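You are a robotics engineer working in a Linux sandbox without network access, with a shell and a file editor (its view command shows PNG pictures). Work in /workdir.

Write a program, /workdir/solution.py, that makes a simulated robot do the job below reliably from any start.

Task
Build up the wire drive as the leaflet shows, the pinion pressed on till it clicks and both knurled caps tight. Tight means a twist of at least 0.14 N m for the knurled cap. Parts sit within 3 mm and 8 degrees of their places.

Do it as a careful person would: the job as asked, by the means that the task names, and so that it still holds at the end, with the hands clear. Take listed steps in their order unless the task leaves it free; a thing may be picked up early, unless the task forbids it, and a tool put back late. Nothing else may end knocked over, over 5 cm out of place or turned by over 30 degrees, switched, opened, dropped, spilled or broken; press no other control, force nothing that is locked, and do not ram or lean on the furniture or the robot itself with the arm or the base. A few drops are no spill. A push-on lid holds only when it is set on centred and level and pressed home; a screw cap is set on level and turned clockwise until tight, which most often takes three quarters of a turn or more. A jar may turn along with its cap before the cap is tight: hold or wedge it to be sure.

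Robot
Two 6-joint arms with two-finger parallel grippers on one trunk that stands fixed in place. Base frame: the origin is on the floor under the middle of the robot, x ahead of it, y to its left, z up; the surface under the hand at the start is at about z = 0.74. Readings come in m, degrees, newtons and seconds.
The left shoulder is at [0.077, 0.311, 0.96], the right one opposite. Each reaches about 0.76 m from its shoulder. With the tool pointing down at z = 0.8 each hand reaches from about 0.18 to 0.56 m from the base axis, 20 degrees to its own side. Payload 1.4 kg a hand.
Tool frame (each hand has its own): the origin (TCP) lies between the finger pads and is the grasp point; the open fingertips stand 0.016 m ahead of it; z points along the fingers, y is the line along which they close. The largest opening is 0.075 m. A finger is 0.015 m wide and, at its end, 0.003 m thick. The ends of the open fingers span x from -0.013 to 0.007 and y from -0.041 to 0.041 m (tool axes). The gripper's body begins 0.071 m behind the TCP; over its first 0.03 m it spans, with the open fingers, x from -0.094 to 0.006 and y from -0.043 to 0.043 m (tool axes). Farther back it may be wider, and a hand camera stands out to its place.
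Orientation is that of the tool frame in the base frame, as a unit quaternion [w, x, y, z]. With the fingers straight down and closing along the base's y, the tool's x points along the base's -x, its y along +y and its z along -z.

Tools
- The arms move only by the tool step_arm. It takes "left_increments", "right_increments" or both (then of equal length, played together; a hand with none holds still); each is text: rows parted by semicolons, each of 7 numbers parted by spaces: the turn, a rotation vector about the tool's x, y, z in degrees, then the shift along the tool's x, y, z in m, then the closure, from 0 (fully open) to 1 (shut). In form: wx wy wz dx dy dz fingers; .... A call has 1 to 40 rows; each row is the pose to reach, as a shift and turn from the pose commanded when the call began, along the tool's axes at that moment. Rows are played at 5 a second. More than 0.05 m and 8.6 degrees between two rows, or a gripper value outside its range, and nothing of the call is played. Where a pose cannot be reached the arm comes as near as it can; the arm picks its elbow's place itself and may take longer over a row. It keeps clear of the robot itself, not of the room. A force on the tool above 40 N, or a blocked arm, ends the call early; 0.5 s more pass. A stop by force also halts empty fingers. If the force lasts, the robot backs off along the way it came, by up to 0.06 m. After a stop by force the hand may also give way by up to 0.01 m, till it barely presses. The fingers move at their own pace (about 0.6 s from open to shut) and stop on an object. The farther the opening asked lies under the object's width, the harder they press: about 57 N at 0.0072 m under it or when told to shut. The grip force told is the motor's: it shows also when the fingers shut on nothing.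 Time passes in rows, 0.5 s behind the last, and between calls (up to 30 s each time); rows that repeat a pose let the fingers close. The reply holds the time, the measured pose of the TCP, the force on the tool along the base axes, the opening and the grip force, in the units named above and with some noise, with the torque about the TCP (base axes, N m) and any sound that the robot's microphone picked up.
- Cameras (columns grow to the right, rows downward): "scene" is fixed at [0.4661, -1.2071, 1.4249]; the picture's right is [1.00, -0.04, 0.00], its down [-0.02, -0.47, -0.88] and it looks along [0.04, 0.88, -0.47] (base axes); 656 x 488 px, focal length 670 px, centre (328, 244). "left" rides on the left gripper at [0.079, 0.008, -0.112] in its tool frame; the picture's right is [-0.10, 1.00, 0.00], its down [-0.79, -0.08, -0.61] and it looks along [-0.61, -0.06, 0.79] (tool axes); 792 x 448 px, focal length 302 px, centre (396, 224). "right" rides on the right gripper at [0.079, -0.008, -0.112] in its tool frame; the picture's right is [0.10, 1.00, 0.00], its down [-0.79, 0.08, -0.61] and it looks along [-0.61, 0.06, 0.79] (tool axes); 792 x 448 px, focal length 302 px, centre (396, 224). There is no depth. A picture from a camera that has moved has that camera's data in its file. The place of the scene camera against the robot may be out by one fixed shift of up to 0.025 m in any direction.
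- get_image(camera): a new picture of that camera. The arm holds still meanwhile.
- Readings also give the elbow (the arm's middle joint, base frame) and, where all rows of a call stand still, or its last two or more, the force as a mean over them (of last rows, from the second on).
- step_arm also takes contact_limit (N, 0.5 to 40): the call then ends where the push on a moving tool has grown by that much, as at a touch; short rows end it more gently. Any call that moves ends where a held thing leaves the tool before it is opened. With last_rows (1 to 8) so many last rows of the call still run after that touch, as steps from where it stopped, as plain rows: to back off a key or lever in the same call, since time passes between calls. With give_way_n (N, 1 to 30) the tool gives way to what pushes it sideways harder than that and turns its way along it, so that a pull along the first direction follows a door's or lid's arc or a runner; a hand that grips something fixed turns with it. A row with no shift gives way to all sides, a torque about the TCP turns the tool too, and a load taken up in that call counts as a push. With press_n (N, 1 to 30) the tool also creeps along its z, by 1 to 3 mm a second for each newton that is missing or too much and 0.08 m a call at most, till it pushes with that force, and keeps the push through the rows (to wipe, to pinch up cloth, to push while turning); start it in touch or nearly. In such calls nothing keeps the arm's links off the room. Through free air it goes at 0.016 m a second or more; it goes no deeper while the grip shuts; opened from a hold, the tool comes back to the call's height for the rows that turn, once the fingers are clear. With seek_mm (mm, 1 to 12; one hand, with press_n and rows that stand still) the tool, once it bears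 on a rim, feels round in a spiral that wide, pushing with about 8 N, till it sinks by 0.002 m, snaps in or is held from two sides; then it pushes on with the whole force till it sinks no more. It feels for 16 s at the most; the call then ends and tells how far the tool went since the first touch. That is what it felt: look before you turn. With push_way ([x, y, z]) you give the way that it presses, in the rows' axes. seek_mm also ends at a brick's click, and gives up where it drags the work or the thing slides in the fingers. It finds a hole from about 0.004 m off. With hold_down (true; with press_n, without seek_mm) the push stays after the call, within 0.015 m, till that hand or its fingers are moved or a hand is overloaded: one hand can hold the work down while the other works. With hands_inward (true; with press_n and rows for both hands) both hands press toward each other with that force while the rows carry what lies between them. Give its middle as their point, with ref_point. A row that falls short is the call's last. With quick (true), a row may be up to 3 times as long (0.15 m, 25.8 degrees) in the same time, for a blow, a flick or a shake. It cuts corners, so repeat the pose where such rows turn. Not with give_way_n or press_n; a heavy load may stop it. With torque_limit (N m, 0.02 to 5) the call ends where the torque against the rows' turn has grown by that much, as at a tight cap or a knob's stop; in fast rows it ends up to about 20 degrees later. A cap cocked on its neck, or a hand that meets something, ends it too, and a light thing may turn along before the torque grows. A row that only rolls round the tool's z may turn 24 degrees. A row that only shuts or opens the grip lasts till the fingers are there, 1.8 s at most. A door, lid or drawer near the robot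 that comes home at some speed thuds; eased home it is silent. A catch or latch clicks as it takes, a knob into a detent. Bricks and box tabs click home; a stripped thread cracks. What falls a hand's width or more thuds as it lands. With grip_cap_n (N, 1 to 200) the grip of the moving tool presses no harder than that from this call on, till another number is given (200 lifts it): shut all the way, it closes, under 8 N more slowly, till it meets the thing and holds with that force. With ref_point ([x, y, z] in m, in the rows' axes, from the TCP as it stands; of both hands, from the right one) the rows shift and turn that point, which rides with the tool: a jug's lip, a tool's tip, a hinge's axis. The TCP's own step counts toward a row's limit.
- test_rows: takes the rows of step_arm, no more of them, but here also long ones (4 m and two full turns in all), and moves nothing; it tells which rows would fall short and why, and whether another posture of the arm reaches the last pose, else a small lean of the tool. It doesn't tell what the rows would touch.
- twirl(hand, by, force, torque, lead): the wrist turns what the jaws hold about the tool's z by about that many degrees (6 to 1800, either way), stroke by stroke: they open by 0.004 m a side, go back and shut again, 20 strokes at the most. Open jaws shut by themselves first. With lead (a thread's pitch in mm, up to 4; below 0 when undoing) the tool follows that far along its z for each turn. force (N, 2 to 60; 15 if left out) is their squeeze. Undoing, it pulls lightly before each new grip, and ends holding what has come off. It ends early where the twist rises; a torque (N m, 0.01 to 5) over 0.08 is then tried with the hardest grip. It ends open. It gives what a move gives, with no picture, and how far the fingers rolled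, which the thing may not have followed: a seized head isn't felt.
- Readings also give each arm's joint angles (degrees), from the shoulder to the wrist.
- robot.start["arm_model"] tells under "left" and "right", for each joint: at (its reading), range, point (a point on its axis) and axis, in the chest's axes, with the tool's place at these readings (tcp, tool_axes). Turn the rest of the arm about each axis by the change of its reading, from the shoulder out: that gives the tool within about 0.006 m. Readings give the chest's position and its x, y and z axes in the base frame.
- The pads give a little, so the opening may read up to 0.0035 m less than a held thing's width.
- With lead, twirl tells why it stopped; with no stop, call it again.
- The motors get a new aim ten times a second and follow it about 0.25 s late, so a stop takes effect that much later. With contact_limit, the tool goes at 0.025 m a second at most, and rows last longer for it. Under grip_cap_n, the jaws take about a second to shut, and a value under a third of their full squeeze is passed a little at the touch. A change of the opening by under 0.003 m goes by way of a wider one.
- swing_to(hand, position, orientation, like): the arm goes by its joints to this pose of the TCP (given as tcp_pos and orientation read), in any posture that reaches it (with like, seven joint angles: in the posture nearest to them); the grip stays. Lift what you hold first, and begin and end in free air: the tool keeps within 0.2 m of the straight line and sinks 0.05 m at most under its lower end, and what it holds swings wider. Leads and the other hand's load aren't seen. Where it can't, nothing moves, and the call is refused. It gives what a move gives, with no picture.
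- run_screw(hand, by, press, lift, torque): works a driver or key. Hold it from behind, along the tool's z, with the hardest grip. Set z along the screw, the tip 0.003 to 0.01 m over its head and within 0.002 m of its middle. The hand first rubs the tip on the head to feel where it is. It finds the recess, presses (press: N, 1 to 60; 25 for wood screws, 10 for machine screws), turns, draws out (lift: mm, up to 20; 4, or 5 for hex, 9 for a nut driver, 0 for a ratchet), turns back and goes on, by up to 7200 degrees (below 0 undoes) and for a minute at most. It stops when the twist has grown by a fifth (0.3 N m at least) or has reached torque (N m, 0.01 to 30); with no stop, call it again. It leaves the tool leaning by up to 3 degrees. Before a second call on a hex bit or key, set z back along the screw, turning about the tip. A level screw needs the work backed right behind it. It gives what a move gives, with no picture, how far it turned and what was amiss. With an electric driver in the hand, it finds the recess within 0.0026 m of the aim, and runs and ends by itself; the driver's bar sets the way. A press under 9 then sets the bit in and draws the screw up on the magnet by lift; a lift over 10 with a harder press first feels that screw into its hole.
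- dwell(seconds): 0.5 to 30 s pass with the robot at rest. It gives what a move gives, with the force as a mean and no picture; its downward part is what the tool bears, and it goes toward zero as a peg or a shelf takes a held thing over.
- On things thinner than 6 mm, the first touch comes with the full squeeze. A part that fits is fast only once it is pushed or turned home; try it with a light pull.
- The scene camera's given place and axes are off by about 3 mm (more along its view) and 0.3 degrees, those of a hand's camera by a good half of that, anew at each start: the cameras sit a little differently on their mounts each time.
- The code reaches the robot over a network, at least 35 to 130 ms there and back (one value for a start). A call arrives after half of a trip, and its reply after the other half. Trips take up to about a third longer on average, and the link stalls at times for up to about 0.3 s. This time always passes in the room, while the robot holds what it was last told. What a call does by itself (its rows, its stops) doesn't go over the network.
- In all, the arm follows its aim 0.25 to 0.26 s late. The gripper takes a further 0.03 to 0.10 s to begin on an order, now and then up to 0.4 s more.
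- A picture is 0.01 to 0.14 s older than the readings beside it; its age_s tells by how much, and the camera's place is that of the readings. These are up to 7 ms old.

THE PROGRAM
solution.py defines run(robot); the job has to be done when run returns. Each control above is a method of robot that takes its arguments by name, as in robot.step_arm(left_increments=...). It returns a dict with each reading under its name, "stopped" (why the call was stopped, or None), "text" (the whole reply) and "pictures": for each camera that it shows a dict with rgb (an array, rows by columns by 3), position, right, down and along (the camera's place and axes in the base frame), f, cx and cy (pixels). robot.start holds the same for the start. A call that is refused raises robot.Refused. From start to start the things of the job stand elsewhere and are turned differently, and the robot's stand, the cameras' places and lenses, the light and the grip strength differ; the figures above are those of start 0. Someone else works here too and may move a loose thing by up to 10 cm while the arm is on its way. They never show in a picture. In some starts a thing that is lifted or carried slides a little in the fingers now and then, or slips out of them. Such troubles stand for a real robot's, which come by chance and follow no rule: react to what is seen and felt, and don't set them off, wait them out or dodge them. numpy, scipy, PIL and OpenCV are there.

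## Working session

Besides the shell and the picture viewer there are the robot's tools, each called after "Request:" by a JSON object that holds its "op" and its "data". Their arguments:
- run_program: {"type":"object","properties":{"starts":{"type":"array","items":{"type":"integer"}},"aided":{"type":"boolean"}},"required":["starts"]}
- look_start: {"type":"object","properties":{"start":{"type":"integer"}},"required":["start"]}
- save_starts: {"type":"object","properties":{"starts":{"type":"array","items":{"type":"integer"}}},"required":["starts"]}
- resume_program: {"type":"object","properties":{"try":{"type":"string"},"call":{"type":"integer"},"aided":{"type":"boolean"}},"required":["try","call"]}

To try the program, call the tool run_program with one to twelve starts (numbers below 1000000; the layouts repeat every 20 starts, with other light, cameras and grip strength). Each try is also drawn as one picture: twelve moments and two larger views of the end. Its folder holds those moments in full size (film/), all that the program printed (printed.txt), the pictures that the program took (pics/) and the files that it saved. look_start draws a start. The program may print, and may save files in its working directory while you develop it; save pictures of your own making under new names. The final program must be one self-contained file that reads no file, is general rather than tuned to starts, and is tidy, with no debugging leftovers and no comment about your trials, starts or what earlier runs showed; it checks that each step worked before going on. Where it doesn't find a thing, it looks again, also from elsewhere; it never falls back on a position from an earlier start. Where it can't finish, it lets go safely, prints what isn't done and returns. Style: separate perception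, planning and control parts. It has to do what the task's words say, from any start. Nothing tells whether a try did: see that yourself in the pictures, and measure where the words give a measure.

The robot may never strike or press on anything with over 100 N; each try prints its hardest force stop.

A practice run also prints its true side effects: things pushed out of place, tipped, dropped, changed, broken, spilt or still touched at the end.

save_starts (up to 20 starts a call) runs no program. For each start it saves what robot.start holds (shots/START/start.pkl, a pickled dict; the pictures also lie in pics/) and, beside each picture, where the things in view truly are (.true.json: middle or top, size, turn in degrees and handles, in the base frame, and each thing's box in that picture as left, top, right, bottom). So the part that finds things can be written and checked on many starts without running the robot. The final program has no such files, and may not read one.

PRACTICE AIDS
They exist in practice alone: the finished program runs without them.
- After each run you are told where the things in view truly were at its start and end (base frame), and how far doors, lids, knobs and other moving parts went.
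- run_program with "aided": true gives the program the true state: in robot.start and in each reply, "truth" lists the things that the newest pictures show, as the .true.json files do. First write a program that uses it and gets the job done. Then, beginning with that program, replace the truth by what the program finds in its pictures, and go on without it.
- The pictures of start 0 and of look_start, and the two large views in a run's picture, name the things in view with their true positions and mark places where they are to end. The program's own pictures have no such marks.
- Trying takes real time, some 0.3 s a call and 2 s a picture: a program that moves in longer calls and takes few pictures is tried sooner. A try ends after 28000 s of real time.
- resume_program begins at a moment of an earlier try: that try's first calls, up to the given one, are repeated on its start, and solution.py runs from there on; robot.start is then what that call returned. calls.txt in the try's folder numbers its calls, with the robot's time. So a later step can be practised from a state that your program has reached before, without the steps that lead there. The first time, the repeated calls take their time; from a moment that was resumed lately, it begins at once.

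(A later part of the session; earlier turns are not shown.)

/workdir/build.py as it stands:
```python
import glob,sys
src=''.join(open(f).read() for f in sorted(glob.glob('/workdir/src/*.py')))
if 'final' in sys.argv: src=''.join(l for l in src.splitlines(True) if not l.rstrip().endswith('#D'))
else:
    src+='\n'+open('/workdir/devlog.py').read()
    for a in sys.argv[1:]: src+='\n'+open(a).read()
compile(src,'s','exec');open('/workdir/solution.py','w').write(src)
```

```bash
cd /workdir && cat src/f_chain.py src/g_plan.py
```

```text
# ----------------------------------------------------------------------------
# The arms' kinematics, and their calibration against the housing.
# Joint angles are in radians here.
# ----------------------------------------------------------------------------

def tool_rotation(yaw, tilt, lean=0.0):
    """Fingers down, then tilted so that they point ahead, leaned sideways, and turned to the yaw."""
    return turn_z(yaw) @ turn((np.radians(lean), 0, 0)) @ turn((0, -np.radians(tilt), 0)) @ np.diag([-1.0, 1.0, -1.0])


class Chain:
    """One arm's joints. Every method takes one posture or an array of them."""

    USED = [0, 1, 3, 4, 5, 6]
    ELBOW = 2

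    def __init__(self, start, side):
        model = start["arm_model"][side]
        chest = pose(start["chest position"], Rotation.from_matrix(np.transpose(start["chest axes"])).as_matrix())
        self.rest = np.radians(model["at"])[self.USED]
        self.low, self.high = np.radians(model["range"])[self.USED].T
        self.axes = unit(np.array(model["axis"])[self.USED]) @ chest[:3, :3].T
        self.points = apply(chest, model["point"])[self.USED]
        self.end = chest @ pose(model["tcp"], Rotation.from_matrix(np.transpose(model["tool_axes"])).as_matrix())
        self.twists = np.zeros((6, 4, 4))
        self.twists[:, :3, :3] = np.cross(np.eye(3)[None], self.axes[:, None])
        self.twists[:, :3, 3] = -np.cross(self.axes, self.points)
        self.shoulder = self.points[0]

    def forward(self, angles):
        """The tool's pose, and each joint's axis and a point on it."""
        change = (np.asarray(angles) - self.rest)[..., None, None]
        moves = np.eye(4) + np.sin(change) * self.twists + (1 - np.cos(change)) * (self.twists @ self.twists)
        for joint in range(1, 6):
            moves[..., joint, :, :] = moves[..., joint - 1, :, :] @ moves[..., joint, :, :]
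        axes = (moves[..., :3, :3] @ self.axes[..., None])[..., 0]
        points = (moves[..., :3, :3] @ self.points[..., None])[..., 0] + moves[..., :3, 3]
        return moves[..., 5, :, :] @ self.end, axes, points

    def tool(self, angles):
        return self.forward(angles)[0]

    def solve(self, targets, guess=None):
        """The postures for an array of tool poses, and which of them were reached."""
        targets, lever = np.asarray(targets), 0.2
        if guess is None:
            offset = targets[:, :2, 3] - self.shoulder[:2]
            bearing = np.arctan2(offset[:, 1], offset[:, 0])
            heading = np.arctan2(-targets[:, 0, 1], targets[:, 1, 1])
            guess = np.tile(np.radians([0.0, 45, 70, 55, 90, 0]), (len(targets), 1))
            guess[:, 0], guess[:, 5] = bearing, np.radians(wrap(np.degrees(bearing - heading)))
        postures, open_ = np.broadcast_to(guess, (len(targets), 6)).copy(), np.arange(len(targets))
        for _ in range(16):
            tools, axes, points = self.forward(postures[open_])
            twist = np.cross(tools[:, :3, :3], targets[open_, :3, :3], axis=1).sum(2) / 2
            miss = np.c_[targets[open_, :3, 3] - tools[:, :3, 3], lever * twist]
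            rates = np.concatenate([np.cross(axes, tools[:, None, :3, 3] - points), lever * axes], axis=2)
            step = np.linalg.solve(rates @ rates.transpose(0, 2, 1) + 2e-5 * np.eye(6), rates @ miss[..., None])[..., 0]
            postures[open_] += step / np.maximum(1.0, np.abs(step).max(1, keepdims=True) / 0.4)
            postures[:, self.ELBOW] = np.maximum(postures[:, self.ELBOW], np.radians(22))
            open_ = open_[np.abs(miss).max(1) > 2e-5]
            if not len(open_):
                break
        return postures, np.abs(self.tool(postures) - targets).max((1, 2)) < 3e-4

    def room(self, angles):
        """How many degrees a posture keeps from the joints' limits and from a straight elbow."""
        limits = np.minimum(angles - self.low, self.high - angles).min(-1)
        return np.minimum(np.degrees(limits), np.degrees(angles[..., self.ELBOW]) - 30)

    def loads(self, angles):
        """The joints' torques under the arm's own weight, in N m."""
        tool, axes, points = self.forward(angles)
        arm = (points[..., 1:4, :] + points[..., 2:5, :]) / 2
        wrist = points[..., 5:, :] + np.array([[0], [0.06]]) * tool[..., None, :3, 2]
        levers = np.concatenate([arm, wrist], axis=-2)[..., None, :, :] - points[..., None, :]
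        masses = np.triu(np.ones((6, 5)), -1) * (1.4, 1.0, 0.45, 0.4, 0.6)
        return np.sum(np.cross(np.sum(levers * masses[..., None], axis=-2), -9.81 * UP) * axes, axis=-1)


class Calibration:
    """Estimates the housing's pose together with how each arm differs from its readings: an offset
    and a sag under load for each joint, and a shift of the tool. It takes and gives poses in the
    housing's frame; until that is sighted, the middle of the search area stands in for it."""

    MEAN = np.r_[np.zeros(6), np.radians([0, 0, 0.1, 0.05, 0.25, 0]), np.zeros(3)]
    DEVIATION = np.r_[np.radians([1.5, 1.5, 1.5, 2.5, 2.5, 3]), np.radians([1e-3, 0.06, 0.15, 0.2, 0.2, 1e-3]),
                      np.full(3, 2 * MM)]
    PLAY = spread(0.6, 0.18)

    def __init__(self, chains):
        self.chains, self.sightings = chains, []
        self.columns = {side: np.arange(15) + 15 * i for i, side in enumerate(chains)}
        self.errors = np.tile(self.MEAN, 2)
        self.housing = level_pose(SEARCH_MIDDLE)
        self.covariance = None

    def offsets(self, side, loads):
        errors = self.errors[self.columns[side]]
        return errors[:6] + errors[6:12] * loads

    def shift(self, side):
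        return pose(self.errors[self.columns[side]][12:])

    def tools(self, side, angles):
        """The tool's true poses at these readings."""
        chain = self.chains[side]
        return inverse(self.housing) @ chain.tool(angles + self.offsets(side, chain.loads(angles))) @ self.shift(side)

    def sensitivity(self, side, angles, loads):
        """The tool's true pose in the base frame, and how it changes with the errors."""
        tool, axes, points = self.chains[side].forward(angles + self.offsets(side, loads))
        tool = tool @ self.shift(side)
        joints = np.vstack([(np.cross(axes, tool[:3, 3] - points) @ tool[:3, :3]).T, (axes @ tool[:3, :3]).T])
        rates = np.zeros((6, 36))
        rates[:, self.columns[side]] = np.hstack([joints, joints * loads, np.eye(6, 3)])
        return tool, rates

    def readings_for(self, side, tools, guess=None):
        """The joint readings at which the tool truly stands at these poses, and which can be reached."""
        chain = self.chains[side]
        angles, reached = chain.solve(self.housing @ np.asarray(tools) @ inverse(self.shift(side)), guess)
        return angles - self.offsets(side, chain.loads(angles - self.offsets(side, chain.loads(angles)))), reached

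    def doubt(self, side, angles):
        """The covariance of the housing's pose as seen from the tool."""
        tool, rates = self.sensitivity(side, angles, self.chains[side].loads(angles))
        seen = inverse(tool) @ self.housing
        rates = carrier(seen) @ rates
        rates[:, 30:] = -np.eye(6)
        return rates @ self.covariance @ rates.T + carried(self.PLAY, seen)

    def add(self, side, angles, seen, covariance):
        """Takes in the housing's pose as seen in the tool's frame."""
        weight = np.linalg.inv(4 * covariance + carried(self.PLAY, seen))
        if not self.sightings:
            self.housing = self.housing @ self.tools(side, angles) @ seen
        self.sightings.append((side, angles, self.chains[side].loads(angles), seen, weight))
        stiffness = np.r_[np.tile(self.DEVIATION, 2), 1, 1, 1, np.radians([0.05, 0.05]), 1] ** -2
        for round_ in range(3 if len(self.sightings) < 14 else 2):
            information = np.diag(stiffness)
            tilt = np.cross(UP, self.housing[2, :3])
            pull = stiffness * np.r_[np.tile(self.MEAN, 2) - self.errors, 0, 0, 0, tilt[:2], 0]
            for hand, posture, loads, sight, weight in self.sightings:
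                tool, rates = self.sensitivity(hand, posture, loads)
                rates, miss = carrier(sight) @ rates, step_between(self.housing, tool @ sight)
                rates[:, 30:] = -np.eye(6)
                if round_:
                    weight = weight / max(1.0, miss @ weight @ miss / 20)
                information += rates.T @ weight @ rates
                pull -= rates.T @ weight @ miss
            self.covariance = np.linalg.inv(information)
            step = self.covariance @ pull
            self.errors, self.housing = self.errors + step[:30], nudged(self.housing, step[30:])


# ----------------------------------------------------------------------------
# Planning: what stands where, grips that suit both ends of a part's way,
# and paths around things. All poses are in the housing's frame.
# ----------------------------------------------------------------------------

PAD = np.array([0, 0, 11.5 * MM])
TILTS = (-30, -20, -10, 0, 8, 14, 20, 25, 30, 35, 40, 44)
LEAST_PLAY = 5 * MM
RELAY_AREA = np.array([(-0.14, -0.34), (0.05, 0.42)])


class Scene:
    """What is believed to stand where."""

    def __init__(self):
        self.loose, self.fitted, self.holders = [], [], {}

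    def loose_of(self, kind):
        return [part for part in self.loose if part.kind is kind]

    def unfitted(self, kind):
        return sum(step[0] is kind for step in STEPS) - sum(part.kind is kind for part in self.fitted)

    def fixtures(self, without=None):
        """The housing, first, with what is fitted to it, as (shape, pose)."""
        return [(HOUSING, np.eye(4))] + [(part.kind.shape, part.frame) for part in self.fitted if part is not without]

    def things(self, without=None):
        holders = [(HOLDER, frame) for frame in self.holders.values()]
        loose = [(part.kind.shape, part.frame) for part in self.loose if part is not without]
        return self.fixtures(without) + holders + loose

    def admit(self, new):
        """Takes in a sighting, unless it is faint or a better one stands against it."""
        kind = new.kind
        if new.score < 0.2 or any(kind.shape.meets(new.frame, *fixture) for fixture in self.fixtures()):
            return
        known = next((part for part in self.loose if part.is_like(new)), None)
        if known:
            if new.score / new.distance > known.score / max(known.distance, 0.2):
                known.frame, known.distance = new.frame, new.distance
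            known.score = max(known.score, new.score)
            new = known
        else:
            rivals = [part for part in self.loose if part.meets(new) or new.meets(part)]
            kin = [part for part in self.loose_of(kind) if part not in rivals]
            if len(kin) >= self.unfitted(kind) and new.score < 0.45:
                rivals.append(min(kin, key=lambda part: part.score))
            if any(part.score >= new.score for part in rivals):
                return
            log('  new', kind.name, '%.2f' % new.score, mm(new.frame[:3, 3]), round(yaw_of(new.frame)), [part.kind.name for part in rivals]) #D
            self.loose = [part for part in self.loose if part not in rivals] + [new]
        if kind.rest:
            self.holders[kind] = new.frame


class Terrain:
    """The heights of things on a millimetre grid, widened by several margins."""

    MARGINS = (1, 2, 3, 4, 6, 10, 15)
    CORNER = WORK_AREA[0]

    def __init__(self, things):
        heights = np.full(np.round((WORK_AREA[1] - self.CORNER) / MM).astype(int), BENCH, np.float32)
        for shape, frame in things:
            for planes, _, _, corners in shape.solids:
                cells = (apply(frame, corners)[:, :2] - self.CORNER) / MM
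                low, high = (np.clip(edge, 0, heights.shape).astype(int) for edge in (cells.min(0), cells.max(0) + 1))
                normals = planes[:, :3] @ frame[:3, :3].T
                places = (np.moveaxis(np.mgrid[low[0]:high[0], low[1]:high[1]], 0, -1) + 0.5) * MM + self.CORNER
                rises = np.where(np.abs(normals[:, 2]) < 1e-4, 1e-4, normals[:, 2])
                levels = (normals @ frame[:3, 3] - planes[:, 3] - places @ normals[:, :2].T) / rises
                top, bottom = levels[..., rises > 0].min(-1), levels[..., rises < 0].max(-1)
                patch = heights[low[0]:high[0], low[1]:high[1]]
                patch[...] = np.where(top > bottom, np.maximum(patch, top), patch)
        self.maps, self.highest = [], heights.max()
        for growth in np.diff((0,) + self.MARGINS):
            span = np.arange(-growth, growth + 1)
            reach = growth + (0.5 if len(self.maps) % 2 else 0.2)
            heights = cv2.dilate(heights, np.uint8(np.hypot(span, span[:, None]) <= reach))
            self.maps.append(heights)

    def clearance(self, frames, cloud, above=np.inf):
        """The widest margin that the cloud keeps at each pose, in m; 0 if none.
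        Upward it need keep no more than `above`."""
        points = np.float32(frames[:, None, :3, 3]) + np.float32(cloud) @ np.float32(frames[:, :3, :3]).transpose(0, 2, 1)
        owner, index = np.nonzero(points[..., 2] < self.highest + self.MARGINS[-1] * MM)
        points = points[owner, index]
        cells = np.clip(((points[:, :2] - self.CORNER) / MM).astype(int), 0, np.array(self.maps[0].shape) - 1)
        result, heights = np.full(len(frames), self.MARGINS[-1] * MM), points[:, 2]
        for level in reversed(range(len(self.MARGINS))):
            near = heights < self.maps[level][cells[:, 0], cells[:, 1]] + min(self.MARGINS[level] * MM, above)
            owner, cells, heights = owner[near], cells[near], heights[near]
            result[owner] = self.MARGINS[level - 1] * MM if level else 0.0
        return result


class Grip:
    """A hold with the hand's yaw and tilt, and so the tool's pose in the part's frame."""

    def __init__(self, hold, yaw, tilt):
        self.hold, self.yaw, self.tilt = hold, yaw, tilt
        rotation = tool_rotation(yaw, tilt)
        self.tool = pose(hold.middle - rotation @ PAD, rotation)


class Move:
    """One hand takes a part with a grip, as if it stood at `source`, and brings it to `target`."""

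    def __init__(self, side, grip, source, target, cost):
        self.side, self.grip, self.source, self.target, self.cost = side, grip, source, target, cost


def backed_off(tools, distance):
    """Tool poses drawn back, half along the vertical and half along their fingers."""
    result = np.array(tools)
    result[..., :3, 3] += distance * unit(UP - result[..., :3, 2])
    return result


def spun(kind, frame, step=10):
    """The poses in which a part looks as it does in this one."""
    return np.array([frame @ level_pose((0, 0, 0), spin) for spin in (range(0, 360, step) if kind.is_round else [0])])


class Planner:
    def __init__(self, calibration):
        self.calibration = calibration

    def postures(self, side, tools):
        """The postures for these tool poses, and the room each leaves: below 0 if out of reach."""
        angles, reached = self.calibration.readings_for(side, tools)
        return angles, np.where(reached, self.calibration.chains[side].room(angles), -99.0)

    def strain(self, side, tools, rise):
        """What it costs to work at each pose and to rise from it; infinite if out of reach."""
        costs = np.full(len(tools), np.inf)
        slant = np.degrees(np.arccos(np.clip(-tools[:, 2, 2], -1, 1)))
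        hopeful = np.flatnonzero(slant < 62)
        if len(hopeful):
            angles, room = self.postures(side, tools[hopeful])
            good = room >= 2
            hopeful, angles, room = hopeful[good], angles[good], room[good]
        if len(hopeful):
            room = np.minimum(room, self.postures(side, tools[hopeful] + pose(UP * rise) - np.eye(4))[1])
            wrist = np.degrees(np.abs(angles[:, 4:] - (np.pi / 2, 0))) @ (0.05, 0.02)
            costs[hopeful] = np.where(room < 2, np.inf, 0.8 * np.maximum(12 - room, 0) + wrist)
        return costs + 0.1 * slant + 0.3 * np.maximum(slant - 35, 0)

    @staticmethod
    def crowding(tools, opening, terrain):
        """What it costs to come so near to things; infinite if the hand would touch one."""
        cloud = hand_cloud(opening)
        body = cloud[:, 2] < -25 * MM
        free = terrain.clearance(tools, cloud[body]) - 2 * MM
        for back in (0, 12 * MM, 25 * MM):
            free = np.minimum(free, terrain.clearance(backed_off(tools, back), cloud[~body], 0.8 * MM))
        return np.where(free < 0.5 * MM, np.inf, 3.0 * np.maximum(4 - free / MM, 0))

    def costs(self, side, frames, grips, rise, terrain):
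        """The cost of each grip at each pose of a part, as an array of grips by poses."""
        tools = (frames[None] @ np.array([grip.tool for grip in grips])[:, None]).reshape(-1, 4, 4)
        costs = self.strain(side, tools, rise)
        for hold in {grip.hold for grip in grips}:
            chosen = np.repeat([grip.hold is hold for grip in grips], len(frames)) & np.isfinite(costs)
            costs[chosen] += hold.cost / 2 + self.crowding(tools[chosen], hold.width + min(hold.play, LEAST_PLAY), terrain)
        return costs.reshape(len(grips), len(frames))

    def opening(self, tool, hold, terrain):
        """How wide to open: so that the fingers keep as far from the part as from its neighbours."""
        for play in np.arange(hold.play, LEAST_PLAY, -2 * MM):
            cloud = hand_cloud(hold.width + play)
            if terrain.clearance(tool[None], cloud[cloud[:, 2] > -45 * MM], 0.0)[0] >= min(play / 2, 3 * MM):
                return hold.width + play
        return hold.width + min(hold.play, LEAST_PLAY)

    def ends(self, kind, frame, rise, terrain):
        """For each hand and grip that suits a part at this pose: the cost, and the pose as spun for it."""
        grips = GRIPS[kind]
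        frames, ends = spun(kind, frame), {}
        for side in self.calibration.chains:
            for grip, costs in zip(grips, self.costs(side, frames, grips, rise, terrain)):
                if np.isfinite(costs.min()):
                    ends[side, grip] = costs.min(), frames[costs.argmin()]
        return ends

    @staticmethod
    def direct(takings, settings):
        """The cheapest move between two ends, or None."""
        moves = [Move(*key, takings[key][1], settings[key][1], takings[key][0] + settings[key][0])
                 for key in takings if key in settings]
        return min(moves, key=lambda move: move.cost, default=None)

    def relay(self, kind, takings, settings, terrain):
        """The move to a free spot on the bench that makes for the cheapest way in two moves, or None."""
        room = grid(np.array([(-0.02, -0.02), (0.021, 0.021)]), 0.005, 0.02)
        spots = [spot for spot in grid(RELAY_AREA, 0.06, BENCH) if terrain.clearance(pose(spot)[None], room)[0] > 0.01]
        frames = np.array([level_pose(spot, yaw) for spot in spots for yaw in range(0, 360, 20)])

        def tables(ends):
            for side in self.calibration.chains:
                grips = sorted((grip for hand, grip in ends if hand == side), key=lambda grip: ends[side, grip][0])[:4]
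                for grip in grips:
                    yield (side, grip), ends[side, grip][0] + self.costs(side, frames, [grip], HOVER, terrain)[0]

        firsts, seconds = dict(tables(takings)), dict(tables(settings))
        if not firsts or not seconds:
            return None
        onward = np.min(list(seconds.values()), axis=0)
        if kind.is_round:
            onward = np.repeat(onward.reshape(len(spots), -1).min(1), len(frames) // len(spots))
        cramped = np.where(terrain.clearance(frames, kind.shape.cloud + UP * 1 * MM, 0.0) > 10 * MM, 0, np.inf)
        moves = []
        for key, costs in firsts.items():
            source = takings[key][1]
            costs = costs + onward + cramped + 20 * np.linalg.norm(frames[:, :3, 3] - source[:3, 3], axis=1)
            moves.append(Move(*key, source, frames[costs.argmin()], costs.min()))
        return min((move for move in moves if np.isfinite(move.cost)), key=lambda move: move.cost, default=None)

    def stroke(self, cap, terrain):
        """The longest clockwise turn of a cap about its axis: the hand, the tool's pose at
        the start, and the angle; or None."""
        frames = np.array([cap @ level_pose((0, 0, 0), -spin) for spin in range(0, 720, 6)])
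        grips, strokes = GRIPS[CAP], []
        for side in self.calibration.chains:
            for grip, costs in zip(grips, np.tile(self.costs(side, frames[:60], grips, HOVER, terrain), 2)):
                postures = self.postures(side, frames @ grip.tool)[0]
                smooth = np.r_[np.abs(np.diff(postures, axis=0)).max(1) < 0.5, False]
                for first in np.flatnonzero(costs[:60] < 12):
                    count = min(np.argmin((costs[first:] < 12) & smooth[first:]), 28)
                    if count > 6:
                        strokes.append((costs[first:first + count].mean() - count, side, frames[first] @ grip.tool, 6 * count - 6))
        return min(strokes, key=lambda stroke: stroke[0])[1:] if strokes else None

    def lifted(self, side, tool, height):
        """The posture with the tool raised, and drawn toward the shoulder if its reach calls for it."""
        shoulder = apply(inverse(self.calibration.housing), self.calibration.chains[side].shoulder)
        inward = unit((shoulder - tool[:3, 3]) * (1, 1, 0))
        angles, room = self.postures(side, [shifted(tool, UP * height + inward * pull) for pull in np.arange(0, 0.15, 0.01)])
        return angles[np.argmax(room >= 0)] if np.any(room >= 0) else None

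    def route(self, side, angles, goal, cloud, terrain, descent=0.0):
        """Postures that lead to the goal, clear of the terrain, or None. It rises no higher than it
        must, and comes down on the goal from `descent` above at least."""
        start = self.calibration.tools(side, angles)
        (last,), (room,) = self.postures(side, [goal])
        if room < -6:
            return None
        ends = np.array([start, goal])
        snug = terrain.clearance(ends, cloud)
        rises = (0.0, 0.02, 0.045, 0.08, 0.12, 0.17, 0.23)
        firsts = {rise: self.lifted(side, start, rise) if rise else angles for rise in rises}
        seconds = {rise: self.lifted(side, goal, max(rise, descent)) if rise + descent else last for rise in rises}

        def is_clear(first, second):
            steps = np.linspace(first, second, 2 + int(np.degrees(np.abs(second - first).max()) / 1.5))
            tools = self.calibration.tools(side, steps)
            away = np.linalg.norm(tools[:, None, :3, 3] - ends[:, :3, 3], axis=2)
            needed = np.minimum((snug - 2.5 * MM + 0.12 * away).min(1), 14 * MM)
            return np.all(terrain.clearance(tools, cloud) >= needed)

        firsts = {rise: via for rise, via in firsts.items() if via is not None and is_clear(angles, via)}
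        seconds = {rise: via for rise, via in seconds.items() if via is not None and is_clear(via, last)}
        for up, down in sorted(itertools.product(firsts, seconds), key=sum):
            if is_clear(firsts[up], seconds[down]):
                return np.array([firsts[up], seconds[down], last])
        return None


GRIPS = {kind: [Grip(hold, yaw, tilt) for hold in kind.holds for yaw in hold.yaws for tilt in TILTS] for kind, _ in STEPS}
```

```bash
cd /workdir && cat src/h_hand.py src/i_look.py
```

```text
# ----------------------------------------------------------------------------
# Control: the arms with their grippers and cameras
# ----------------------------------------------------------------------------

class Trouble(Exception):
    """Something did not go as planned."""


def camera_pose(picture):
    axes = np.transpose([picture["right"], picture["down"], picture["along"]])
    return pose(picture["position"], Rotation.from_matrix(axes).as_matrix())


class Hand:
    """`reading` and `command` are the tool's poses as the robot has them; `tool` is its true pose in
    the housing's frame, with the `correction` from the last picture. `held` is the pose of the
    `load` in the tool's frame."""

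    ROW_TURN, MOST_ROWS = 7.5, 40
    REST_ERROR = 2 * MM

    def __init__(self, robot, side, calibration):
        self.robot, self.side, self.calibration = robot, side, calibration
        self.chain = calibration.chains[side]
        self.opening, self.load, self.hold, self.held, self.partner = FULL_OPENING, None, None, None, None
        self.note(robot.start)
        self.command, self.drift, self.correction = self.reading, (0.7 * MM) ** 2, np.eye(4)
        picture = robot.start["pictures"][side]
        self.stated_mount = self.mount = inverse(self.reading) @ camera_pose(picture)
        self.fingers_found = False
        self.find_fingers(picture)

    def note(self, reply):
        w, x, y, z = reply[self.side + "_orientation"]
        self.angles = np.radians(reply[self.side + "_joint angles"])[Chain.USED]
        self.note_pose(pose(reply[self.side + "_tcp_pos"], Rotation.from_quat([x, y, z, w]).as_matrix()))
        self.gap, self.force = reply[self.side + "_finger_gap"], np.array(reply[self.side + "_force"])
        self.torque = np.array(reply[self.side + "_wrist_torque"])
        self.stopped, self.text = reply["stopped"], reply["text"]

    def note_pose(self, reading):
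        self.reading = reading
        self.angles = self.chain.solve([reading], self.angles)[0][0]

    @property
    def tool(self):
        return self.correction @ self.calibration.tools(self.side, self.angles)

    @property
    def load_frame(self):
        return self.tool @ self.held

    def burden(self):
        """What the hand holds, as a list of (shape, pose)."""
        return [(self.load.kind.shape, self.load_frame)] if self.load else []

    def cloud(self):
        carried_along = [apply(self.held, self.load.kind.shape.cloud)] if self.load else []
        return np.vstack([hand_cloud(max(self.gap, self.opening))] + carried_along)

    def find_fingers(self, picture):
        """Corrects the camera's place on the gripper by where the fingers show in its picture."""
        doubt = carried(spread(1.5, 0.05), inverse(self.stated_mount))
        fit = search_shape(View(picture, self.stated_mount), finger_pair(self.gap), [np.eye(4)], doubt)
        log('fingers %.2f' % fit.score, mmd(np.eye(4), fit.frame)) #D
        if fit.score > 0.7:
            self.mount, self.fingers_found = inverse(fit.frame) @ self.stated_mount, True

    def photograph(self):
        picture = self.robot.get_image(camera=self.side)["pictures"][self.side]
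        self.note_pose(camera_pose(picture) @ inverse(self.stated_mount))
        if not self.fingers_found and self.opening == FULL_OPENING:
            self.find_fingers(picture)
        return picture

    def view_of(self, picture, things=(), tool=None):
        """A picture of this hand's camera, with the hand and these (shape, pose) as its screens."""
        tool = self.tool if tool is None else tool
        screens = fingers_at(tool, self.gap) + [(PALM, tool)] + list(things)
        return View(picture, tool @ self.mount, [(shape, frame, 1.2 * MM) for shape, frame in screens])

    def play(self, readings, free=False, **options):
        """Sends the arm through these poses, one a row, and tells whether it got to the end.
        `free` says that it ends up touching nothing."""
        closure = np.clip(1 - self.opening / FULL_OPENING, 0, 1)
        for first in range(0, len(readings), self.MOST_ROWS):
            batch = readings[first:first + self.MOST_ROWS]
            steps = [step_between(self.command, reading) for reading in batch]
            rows = ";".join(" ".join(f"{v:.5f}" for v in (*np.degrees(s[3:]), *s[:3], closure)) for s in steps)
            reply = self.robot.step_arm(**{self.side + "_increments": rows}, **options)
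            self.note(reply)
            self.partner.note(reply)
            log('   ', self.side[0], 'rows', len(batch), options or '', 'miss', mm(self.reading[:3, 3] - batch[-1][:3, 3]), 'F', self.force, 'T', self.torque * 100, 'gap %.1f' % (self.gap * 1e3), extra(self)) #D
            self.track([self.command] + batch, free)
            if self.load and not self.opening and (self.gap < self.hold.width / 3 or "left the tool" in self.text):
                self.load = None
                raise Trouble("the part slipped out of the fingers")
            if self.stopped:
                return False
        return True

    def track(self, path, free):
        """Keeps up with the commanded pose, which rows are steps from and which no reading tells."""
        if not self.stopped:
            self.command = path[-1]
            self.drift += (0.06 * MM) ** 2
            gain = free * self.drift / (self.drift + self.REST_ERROR ** 2)
            self.command, self.drift = blend(self.command, self.reading, gain), (1 - gain) * self.drift
        elif "row's line" in self.stopped:
            passed = [blend(a, b, share) for a, b in zip(path, path[1:]) for share in np.linspace(0, 1, 9)]
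            self.command = min(passed, key=lambda frame: np.dot(distance_between(frame, self.reading), (1, MM)))
            self.drift += (1 * MM) ** 2
        else:
            self.command, self.drift = self.reading, self.REST_ERROR ** 2
            self.partner.command = self.partner.reading

    def follow(self, postures, pace=35 * MM):
        """Moves through free air along straight lines in joint space, easing in and out."""
        corners = np.vstack([self.angles, postures])
        fine = np.vstack([np.linspace(a, b, 20, endpoint=False) for a, b in zip(corners, corners[1:])] + [corners[-1]])
        tools = self.chain.tool(fine)
        moves = np.array([distance_between(a, b) for a, b in zip(tools, tools[1:])])
        progress = np.r_[0, np.cumsum(np.maximum(moves[:, 0] / pace, moves[:, 1] / self.ROW_TURN))]
        lengths = np.r_[0.4, np.ones(int(np.ceil(progress[-1]))), 0.45, 0.15, 0.0]
        marks = np.cumsum(lengths) / lengths.sum() * progress[-1]
        rows = self.chain.tool(np.transpose([np.interp(marks, progress, joint) for joint in fine.T]))
        return self.play(list(rows), free=True)

    def line(self, *targets, pace=8 * MM, turn_pace=5.0, onward=False, **options):
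        """Moves the tool along straight lines through these true poses. Going `onward`, the way that
        it came, it will trail its command much as it does now, and aims off for that."""
        lead = onward * 0.8 * (self.command - self.reading)[:3, 3]
        postures, reached = self.calibration.readings_for(self.side, inverse(self.correction) @ targets, self.angles)
        if not reached.all():
            raise Trouble("a pose is out of reach")
        corners, rows = [self.command] + [shifted(tool, lead) for tool in self.chain.tool(postures)], []
        for start, end in zip(corners, corners[1:]):
            count = 1 + int(np.max(np.divide(distance_between(start, end), (pace, turn_pace))))
            rows += [blend(start, end, (k + 1) / count) for k in range(count)]
        return self.play(rows, **options)

    def carry(self, *frames, **options):
        """Moves the load along straight lines through these poses."""
        return self.line(*(frame @ inverse(self.held) for frame in frames), **options)

    def relax(self):
        """Takes the strain out of the arm."""
        self.line(self.tool, pace=4 * MM)

    def set_opening(self, opening, **options):
        self.opening = opening
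        self.play([self.command], **options)

    def heard(self, *sounds):
        return any(sound in line for line in self.text.splitlines() if line.startswith("heard") for sound in sounds)


class Rig:
    """Both hands. One works at a time, while the other waits out of its way."""

    PARKING = ((0.25, 0.46, 1.0), 20, 0)

    def __init__(self, robot):
        self.calibration = Calibration({side: Chain(robot.start, side) for side in ("right", "left")})
        self.hands = {side: Hand(robot, side, self.calibration) for side in self.calibration.chains}
        for hand, partner in itertools.permutations(self.hands.values()):
            hand.partner = partner
        self.scene, self.planner, self.active = Scene(), Planner(self.calibration), None

    def terrain(self, without=None):
        return Terrain(self.scene.things(without))

    def station(self, hand, position, yaw, tilt, midline=0.0):
        """A pose that is given in the base frame for the left hand, and mirrored for the right."""
        x, y, z = position
        if hand.side == "right":
            y, yaw = midline - y, -yaw
        return inverse(self.calibration.housing) @ pose((x, y, z), tool_rotation(yaw, tilt))

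    def travel(self, hand, goal, descent=0.0):
        if self.active is not hand:
            self.park()
        self.active, hand.correction = hand, np.eye(4)
        postures = self.planner.route(hand.side, hand.angles, goal, hand.cloud(), self.terrain(), descent)
        if postures is None:
            raise Trouble("there is no free path")
        if not hand.follow(postures):
            raise Trouble("the arm met something on its way")

    def park(self):
        if self.active:
            self.travel(self.active, self.station(self.active, *self.PARKING))
        self.active = None


# ----------------------------------------------------------------------------
# Perception: looking with the hands' cameras, and keeping the scene up to date
# ----------------------------------------------------------------------------

class Surveyor:
    # Poses of the left hand in the base frame: position, yaw and tilt.
    LOOKOUTS = [((0.36, 0.10, 0.99), -15, 5), ((0.42, 0.01, 0.89), -35, 30), ((0.53, 0.13, 0.93), -70, 18),
                ((0.50, 0.24, 0.96), 0, 22), ((0.36, 0.29, 0.98), 0, 0), ((0.52, 0.33, 0.87), -25, 35)]
    MIDLINE = -0.05

    def __init__(self, rig):
        self.rig, self.scene, self.calibration = rig, rig.scene, rig.calibration

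    def observe(self, hand):
        """Takes a picture, and refines the calibration and the hand's pose by the housing in it."""
        picture, hand.correction = hand.photograph(), np.eye(4)
        view = hand.view_of(picture, self.scene.things()[1:] + hand.burden())
        if self.calibration.sightings:
            fit = search_shape(view, HOUSING, [np.eye(4)], 4 * self.calibration.doubt(hand.side, hand.angles), 4)
        else:
            fit = find_housing(view)
        log('  housing %.2f %d' % (fit.score, fit.count), mmd(np.eye(4), fit.frame)) #D
        if fit.score > 0.55 and fit.count > 60:
            seen = inverse(hand.tool) @ fit.frame
            self.calibration.add(hand.side, hand.angles, seen, fit.covariance)
            hand.correction = inverse(hand.tool @ seen)
        keep(hand, picture, self.scene) #D
        return picture

    def survey(self, hand):
        """Looks over this hand's half of the bench."""
        pictures = [(self.look_out(hand, lookout), hand.angles) for lookout in self.LOOKOUTS]
        if not self.calibration.sightings:
            raise Trouble("the housing was not found")
        for picture, angles in pictures:
            self.take_stock(hand, picture, self.calibration.tools(hand.side, angles))

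    def look_out(self, hand, lookout):
        hand.opening = FULL_OPENING
        self.rig.travel(hand, self.rig.station(hand, *lookout, self.MIDLINE))
        return self.observe(hand)

    def search(self, kind):
        """Looks from one place after another, till a loose part of this kind shows."""
        for hand in sorted(self.rig.hands.values(), key=lambda hand: hand is not self.rig.active):
            for lookout in self.LOOKOUTS:
                self.take_stock(hand, self.look_out(hand, lookout))
                if self.scene.loose_of(kind):
                    return
        raise Trouble("the part was not found")

    def take_stock(self, hand, picture, tool=None, area=WORK_AREA):
        """Enters the loose parts that a picture shows in the scene, and strikes out those that are gone."""
        palette = Palette(hand.view_of(picture, self.scene.fixtures(), tool))
        sightings = []
        for part in list(self.scene.loose):
            if hand.view_of(picture, self.scene.things(part), tool).shows_well(part.kind.shape, part.frame):
                sightings.append(sight_part(palette, part.kind, [part.frame]))
                if sightings[-1].score < 0.07:
                    log('  gone', part.kind.name, mm(part.frame[:3, 3]), '%.2f' % sightings[-1].score) #D
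                    self.scene.loose.remove(part)
        for kind in filter(self.scene.unfitted, dict(STEPS)):
            for guesses in palette.guesses(kind, area, 4):
                if not any(sure.score > 0.55 and sure.meets(Part(kind, guesses[0])) for sure in sightings):
                    sightings.append(sight_part(palette, kind, guesses))
        for sighting in sorted(sightings, key=lambda sighting: -sighting.score):
            self.scene.admit(sighting)

    def locate(self, hand, part, reach, look_around=False):
        """Measures a loose part's pose from close by; it is within `reach` mm and degrees of where it was."""
        picture = self.observe(hand)
        hand.correction = np.eye(4)
        if look_around:
            self.take_stock(hand, picture, area=part.middle[:2] + np.array([[-0.16], [0.16]]))
            if part not in self.scene.loose:
                raise Trouble("the part is no longer where it was")
        view = hand.view_of(picture, self.scene.things(part))
        prior = part.frame
        fit = search_shape(view, part.kind.shape, [prior], resting_doubt(prior, reach))
        log('  locate %.2f %d' % (fit.score, fit.count), mmd(prior, fit.frame), truly(part.kind, fit.frame)) #D
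        if fit.score < 0.4:
            self.scene.loose.remove(part)
            raise Trouble("the part is no longer where it was")
        part.frame = slid_to(prior, fit.frame)
        hand.correction = part.frame @ inverse(fit.frame)

    def measure_load(self, hand):
        """Finds how the load sits in the fingers, where it may have slid."""
        view = hand.view_of(self.observe(hand), self.scene.things())
        shape, prior = hand.load.kind.shape, hand.load_frame
        pinch = inverse(pose(PAD)) @ hand.held
        steady = fit_shape([view], shape, prior, carried(spread(0.6, (0.5, 0.7, 0.7)), pinch), blurs=(2, 1.2, 0.8))
        slid = search_shape(view, shape, [prior], carried(spread((4, 0.7, 4), (1, 8, 3)), pinch))
        fit = slid if slid.beats(steady) else steady
        log('  held %.2f %.2f %d' % (steady.score, slid.score, steady.count), mmd(prior, steady.frame), mmd(prior, slid.frame), 'SLID' * (fit is slid), truly(hand.load.kind, fit.frame)) #D
        hand.held = inverse(hand.tool) @ fit.frame

    def inspect(self, hand, part, frame):
        """The fit of a part that should sit at this pose."""
        view, shape = hand.view_of(self.observe(hand), self.scene.things(part)), part.kind.shape
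        near = fit_shape([view], shape, frame, spread(1, (0.7, 0.7, 3)))
        far = search_shape(view, shape, [frame], spread(4, 6))
        log('  inspect %.2f %.2f %d' % (near.score, far.score, near.count), mmd(frame, near.frame), mmd(frame, far.frame), truly(part.kind, frame)) #D
        return far if far.beats(near) else near
```

```bash
cd /workdir && cat src/j_work.py src/k_job.py; cat ed.py kv.py; python build.py
```

```text
# ----------------------------------------------------------------------------
# Control: picking parts up, setting them down and fitting them
# ----------------------------------------------------------------------------

class Fitter:
    LOOK_DISTANCE = 45 * MM
    # Where to aim, in mm from a seat, at each try to get a part onto it.
    AIMS = ((0, 0), (0, 0), (-1.3, 0), (1.3, 0), (0, 1.3), (0, -1.3), (-2.5, 0), (2.5, 0))
    # For the caps: the squeezes in N to run one down and to tighten it; and the twists in N m,
    # with the joints' friction, that end a stroke and that a tight cap must stand.
    LIGHT_GRIP, FIRM_GRIP = 18, 40
    STROKE_TWIST, TIGHT_TWIST = 0.22, 0.34

    def __init__(self, rig, surveyor):
        self.rig, self.surveyor, self.scene, self.planner = rig, surveyor, rig.scene, rig.planner

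    def approach(self, part, move):
        """Brings the hand to where it sees the part closely, and looks."""
        hand, tool = self.rig.hands[move.side], move.source @ move.grip.tool
        hand.opening = self.planner.opening(tool, move.grip.hold, self.rig.terrain(part))
        self.rig.travel(hand, backed_off(tool, self.LOOK_DISTANCE))
        self.surveyor.locate(hand, part, 5, look_around=True)
        source = part.kind.spun_like(part.frame, move.source)
        if np.isinf(self.planner.costs(move.side, source[None], [move.grip], part.rise, self.rig.terrain(part))):
            raise Trouble("the grip does not suit the part as it lies")

    def pick(self, part, move):
        hand, hold = self.rig.hands[move.side], move.grip.hold

        def source():
            return part.kind.spun_like(part.frame, move.source)

        hand.opening = opening = self.planner.opening(source() @ move.grip.tool, hold, self.rig.terrain(part))
        hand.line(backed_off(source() @ move.grip.tool, 22 * MM), free=True)
        self.surveyor.locate(hand, part, 2)
        target = source() @ move.grip.tool
        hand.line(backed_off(target, 14 * MM), target, pace=4 * MM, onward=True, contact_limit=15)
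        log('  at grip', mmd(target, hand.tool)) #D
        if 1.8 * MM < distance_between(hand.tool, target)[0] < 5 * MM:
            hand.line(target, onward=True, contact_limit=10)
            log('  at grip', mmd(target, hand.tool)) #D
        if distance_between(hand.tool, target)[0] < 3 * MM:
            hand.set_opening(0.0, grip_cap_n=200)
            if abs(hand.gap + 1.3 * MM - hold.width) < 2.5 * MM:
                self.scene.loose.remove(part)
                part.frame = source()
                hand.load, hand.hold, hand.held = part, hold, inverse(hand.tool) @ part.frame
                hand.held[1, 3] = inverse(move.grip.tool)[1, 3]
                self.surveyor.measure_load(hand)
                hand.line(raised(hand.tool, part.rise), pace=5 * MM, free=True, contact_limit=25)
                return
            hand.set_opening(opening)
        self.withdraw(hand)
        raise Trouble("the fingers missed the part")

    def withdraw(self, hand):
        hand.line(backed_off(hand.tool, 8 * MM), backed_off(hand.tool, 32 * MM), pace=6 * MM, free=True)

    def release(self, hand):
        """Lets go of the load and draws back. Returns the part, with the pose it was left in."""
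        hand.relax()
        part, hand.load = hand.load, None
        part.frame = hand.tool @ hand.held
        hand.set_opening(self.planner.opening(hand.tool, hand.hold, self.rig.terrain()))
        self.withdraw(hand)
        return part

    def put_down(self, hand, frame):
        """Sets the load down on the bench, or a guide in its holder."""
        if hand.load.kind.rest:
            self.lower(hand, frame)
        else:
            self.rig.travel(hand, raised(frame, HOVER) @ inverse(hand.held))
            self.surveyor.measure_load(hand)
            hand.correction = np.eye(4)
            hand.carry(raised(frame, 5 * MM), raised(frame, -3 * MM), pace=3 * MM, contact_limit=12)
        part = self.release(hand)
        part.frame = slid_to(frame, part.frame)
        self.scene.loose.append(part)

    def align(self, hand, aim):
        """Brings the load to just over its pin or slot."""
        entry = hand.load.kind.entry
        for _ in range(2):
            hand.carry(raised(aim, entry + 9 * MM), raised(aim, entry + 4.5 * MM), pace=3 * MM, free=True)
            self.surveyor.measure_load(hand)
            if lean_of(hand.load_frame) < 2:
                break
        for height in (4, 3.3, 2.6):
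            log('  aligned', mmd(aim, hand.load_frame)) #D
            if np.linalg.norm((hand.load_frame - aim)[:2, 3]) < 0.8 * MM:
                break
            hand.carry(raised(aim, entry + height * MM), onward=True)

    def lower(self, hand, seat):
        """Gets the load down its pin or into its slot, trying around the place if it lands on a rim.
        A pinion or a cap is only set on."""
        kind = hand.load.kind
        self.rig.travel(hand, raised(seat, kind.entry + HOVER) @ inverse(hand.held))
        self.surveyor.measure_load(hand)
        for offset in self.AIMS:
            aim = shifted(seat, np.r_[offset, 0] * MM)
            self.align(hand, aim)
            hand.carry(raised(aim, kind.entry - (4 if kind is CAP else 5.5) * MM), pace=2 * MM, onward=True, contact_limit=14)
            self.surveyor.measure_load(hand)
            across, height = np.linalg.norm((hand.load_frame - seat)[:2, 3]), (hand.load_frame - seat)[2, 3]
            log('  entered', mmd(seat, hand.load_frame)) #D
            if kind is CAP and across < 1.6 * MM and height < kind.entry - 1 * MM:
                return
            if height < kind.entry - 2.5 * MM:
                if kind in (PINION, CAP):
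                    return
                hand.carry(raised(seat, -2 * MM), pace=3 * MM, contact_limit=15)
                log('  down', mmd(seat, hand.load_frame)) #D
                if (hand.load_frame - seat)[2, 3] < 3.5 * MM:
                    return
            hand.line(raised(hand.tool, 6 * MM), pace=3 * MM, free=True)
        raise Trouble("the part does not go onto its seat")

    def press_home(self, hand, seat):
        """Presses harder step by step till the load clicks."""
        for depth in (2, 5, 8, 11, 14):
            hand.carry(raised(seat, -depth * MM), pace=2 * MM, contact_limit=30)
            if hand.heard("snap", "click"):
                return
        raise Trouble("the pinion did not click home")

    def fit(self, hand, seat):
        kind = hand.load.kind
        self.lower(hand, seat @ level_pose((0, 0, 0), 3 * kind.swing))
        if kind is PINION:
            self.press_home(hand, seat)
        if kind.swing:
            hand.carry(raised(seat, 0.5 * MM) @ level_pose((0, 0, 0), -kind.swing), turn_pace=1.5)
        part, rest = self.release(hand), raised(seat, THREAD_LENGTH * (kind is CAP))
        fit = self.surveyor.inspect(hand, part, rest)
        if self.sits(fit, rest):
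            part.frame = rest
            self.scene.fitted.append(part)
            return part
        if fit.score > 0.4:
            part.frame = fit.frame
            self.scene.loose.append(part)
        raise Trouble("the part does not sit right")

    @staticmethod
    def sits(fit, seat):
        length, angle = distance_between(seat, fit.frame)
        return fit.score > 0.4 and length < 2.5 * MM and angle < 5

    def tighten(self, cap, seat):
        """Screws a cap down, stroke by stroke, till it stands a firm twist."""
        stroke = self.planner.stroke(seat, self.rig.terrain(cap))
        if not stroke:
            raise Trouble("no grip suits the cap")
        side, start, sweep = stroke
        log('STROKE', side, sweep, clock()) #D
        hand, opening = self.rig.hands[side], CAP.holds[0].width + 8 * MM
        hand.opening = opening
        self.rig.travel(hand, backed_off(raised(start, THREAD_LENGTH), 25 * MM))
        height = self.surveyor.inspect(hand, cap, cap.frame).frame[2, 3] - seat[2, 3]

        def wind(angle, **options):
            now = -yaw_of(hand.tool @ inverse(start))
            angles = np.linspace(now, angle, 2 + int(abs(angle - now) / 6.5))[1:]
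            tools = [turned_about(raised(start, height - 0.5 * MM), seat[:3, 3], turn_z(-a)) for a in angles]
            return hand.line(*tools, pace=4 * MM, **{"turn_pace": 7, **options})

        def stands_twist():
            for angle in range(18, min(sweep, 70), 6):
                wind(angle, turn_pace=3)
                if hand.torque[2] > self.TIGHT_TWIST:
                    return True
            return False

        resists = is_tight = False
        for _ in range(int(1.3 * 360 * THREAD_LENGTH / THREAD_PITCH / sweep) + 3):
            wind(0, free=True)
            hand.set_opening(0.0, grip_cap_n=self.FIRM_GRIP if resists else self.LIGHT_GRIP)
            if resists:
                is_tight, resists = stands_twist(), False
            else:
                resists = not wind(sweep, torque_limit=self.STROKE_TWIST)
                height = max(0.0, height - THREAD_PITCH * sweep / 360)
            hand.set_opening(opening)
            if is_tight:
                break
        self.withdraw(hand)
        cap.frame = raised(seat, height)
        if not (is_tight and self.sits(self.surveyor.inspect(hand, cap, cap.frame), seat)):
            raise Trouble("the cap is not tight")


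# ----------------------------------------------------------------------------
# The job: survey the bench, then fetch and fit each part in the leaflet's order
# ----------------------------------------------------------------------------

class Job:
    MOST_ATTEMPTS = 10
    RELAY_COST = 15

    def __init__(self, robot):
        self.rig = Rig(robot)
        self.scene, self.planner = self.rig.scene, self.rig.planner
        self.surveyor = Surveyor(self.rig)
        self.fitter = Fitter(self.rig, self.surveyor)

    def survey(self):
        for hand in self.rig.hands.values():
            self.surveyor.survey(hand)
        for part in self.scene.loose: log('have', part.kind.name, '%.2f' % part.score, mm(part.frame[:3, 3]), round(yaw_of(part.frame)), truly(part.kind, part.frame)) #D

    def plan(self, kind, seat):
        """A part, and the cheapest move that brings it to the seat or else to a handier place."""
        plans = []
        for part in self.scene.loose_of(kind):
            terrain = self.rig.terrain(part)
            takings = self.planner.ends(kind, part.frame, part.rise, terrain)
            settings = self.planner.ends(kind, seat, kind.entry + HOVER, terrain)
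            move = self.planner.direct(takings, settings)
            if move:
                plans.append((move.cost, part, move))
            if not kind.rest and (not move or move.cost > 2 * self.RELAY_COST):
                move = self.planner.relay(kind, takings, settings, terrain)
                if move:
                    plans.append((move.cost + self.RELAY_COST, part, move))
        if not plans:
            raise Trouble("no grip suits the part")
        return min(plans, key=lambda plan: plan[0])[1:]

    def install(self, kind, seat):
        """Fetches a part and fits it, by way of a place on the bench if need be."""
        for _ in range(3):
            if not self.scene.loose_of(kind):
                self.surveyor.search(kind)
            part, move = self.plan(kind, seat)
            hand = self.rig.hands[move.side]
            log('STEP', kind.name, move.side, 'hold', kind.holds.index(move.grip.hold), move.grip.yaw, move.grip.tilt, 'yaws', round(yaw_of(move.source)), round(yaw_of(move.target)), 'from', mm(move.source[:3, 3]), 'to', mm(move.target[:3, 3]), 'cost', round(move.cost), clock()) #D
            self.fitter.approach(part, move)
            self.fitter.pick(part, move)
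            if np.allclose(move.target[:3, 3], seat[:3, 3]):
                return self.fitter.fit(hand, move.target)
            self.fitter.put_down(hand, move.target)
        raise Trouble("the part cannot be brought to its seat")

    def free_hand(self):
        """After a trouble: puts back what the hand still holds, or lets go and draws back."""
        hand = self.rig.active
        if hand and hand.load:
            hand.line(raised(hand.tool, 30 * MM), pace=5 * MM, contact_limit=25)
            self.fitter.put_down(hand, hand.load.frame)
        elif hand and not hand.opening:
            hand.set_opening(hand.gap + 8 * MM)
            self.fitter.withdraw(hand)

    def persist(self, action, *arguments):
        for _ in range(self.MOST_ATTEMPTS):
            try:
                self.free_hand()
                return action(*arguments)
            except Trouble as trouble:
                log('TROUBLE', trouble, clock()) #D
                last = trouble
                if 'not found' in str(trouble) or 'no grip' in str(trouble): break #D
        raise last


def run(robot):
    job = Job(robot)
    job.survey()
    for kind, position in STEPS:
        seat = pose(np.array(position) * MM)
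        part = job.persist(job.install, kind, seat)
        if kind is CAP:
            job.persist(job.fitter.tighten, part, seat)
    job.rig.park()
def sub(f,a,b,n=1):
    s=open(f).read();assert s.count(a)>=1,(f,a);open(f,'w').write(s.replace(a,b) if n==0 else s.replace(a,b,n))
def between(f,a,b,new):
    s=open(f).read();i=s.index(a);j=s.index(b,i) if b else len(s);open(f,'w').write(s[:i]+new+s[j:])
"""kv.py run n n n ... [-o overlay] [-f full] [-c x,y,z crop at point] : contact sheet of kept pictures"""
from dev2 import *
import _all
_all.log=lambda *a:None;_all.mm=lambda v:np.round(np.asarray(v)*1e3,1);_all.mmd=lambda a,b:'';_all.keep=lambda *a:None;_all.truly=lambda *a:'';_all.clock=lambda:''
mm=_all.mm
def mmd(a,b):
    s=np.r_[b[:3,3]-a[:3,3],turn_vector(b@inverse(a))];return '[%.1f %.1f %.1f|%.1f %.1f %.1f]'%(*s[:3]*1e3,*np.degrees(s[3:]))
KN={k.name:k for k,_ in STEPS}
def kload(run,n):
    d=pickle.load(open(glob.glob(f'/workdir/runs/{run}')[0]+f'/k{int(n):03d}.pkl','rb'))
    d['picture']['rgb']=cv2.imdecode(d['picture']['rgb'],cv2.IMREAD_COLOR);return d
def kscene(d):
    S=Scene();S.loose=[Part(KN[n],f,s) for n,f,s in d['loose']];S.fitted=[Part(KN[n],f) for n,f in d['fitted']];S.holders={KN[n]:f for n,f in d['holders'].items()};return S
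def kview(d,things=()):
    T=d['tool'];return View(d['picture'],T@d['mount'],[(s,f,1.2*MM) for s,f in fingers_at(T,d['gap'])+[(PALM,T)]+list(things)])
if __name__=='__main__':
    a=sys.argv[1:];over='-o' in a;full='-f' in a;at=[np.array(eval(x[2:]))*MM for x in a if x.startswith('-c')];sc=([int(x[2:]) for x in a if x.startswith('-s')]+[3])[0]
    a=[x for x in a if x[0]!='-'];ims=[];run=None
    for x in a:
        if '_' in x: run=x;continue
        d=kload(run,x);v=kview(d)
        items=[]
        if over:
            items=[t for t in kscene(d).things() if t[0] is not HOLDER]
            if d['load']: items.append((KN[d['load']].shape,d['tool']@d['held']))
        if full: im=draw(v,items,1)
        else:
            im=draw(v,items,sc);c=v.project(at[0] if at else apply(d['tool'],[0,0,0.018]));cx,cy=int((792-c[0])*sc),int((448-c[1])*sc)
            im=np.pad(im,((240,240),(320,320),(0,0)));cx=np.clip(cx,0,792*sc);cy=np.clip(cy,0,448*sc);im=im[cy+30:cy+450,cx+40:cx+600].copy()
        ims.append(label(im,f'{run} {x}'))
    sheet(ims,min(2 if full else 3,len(ims)),'/workdir/v/a.png')
```

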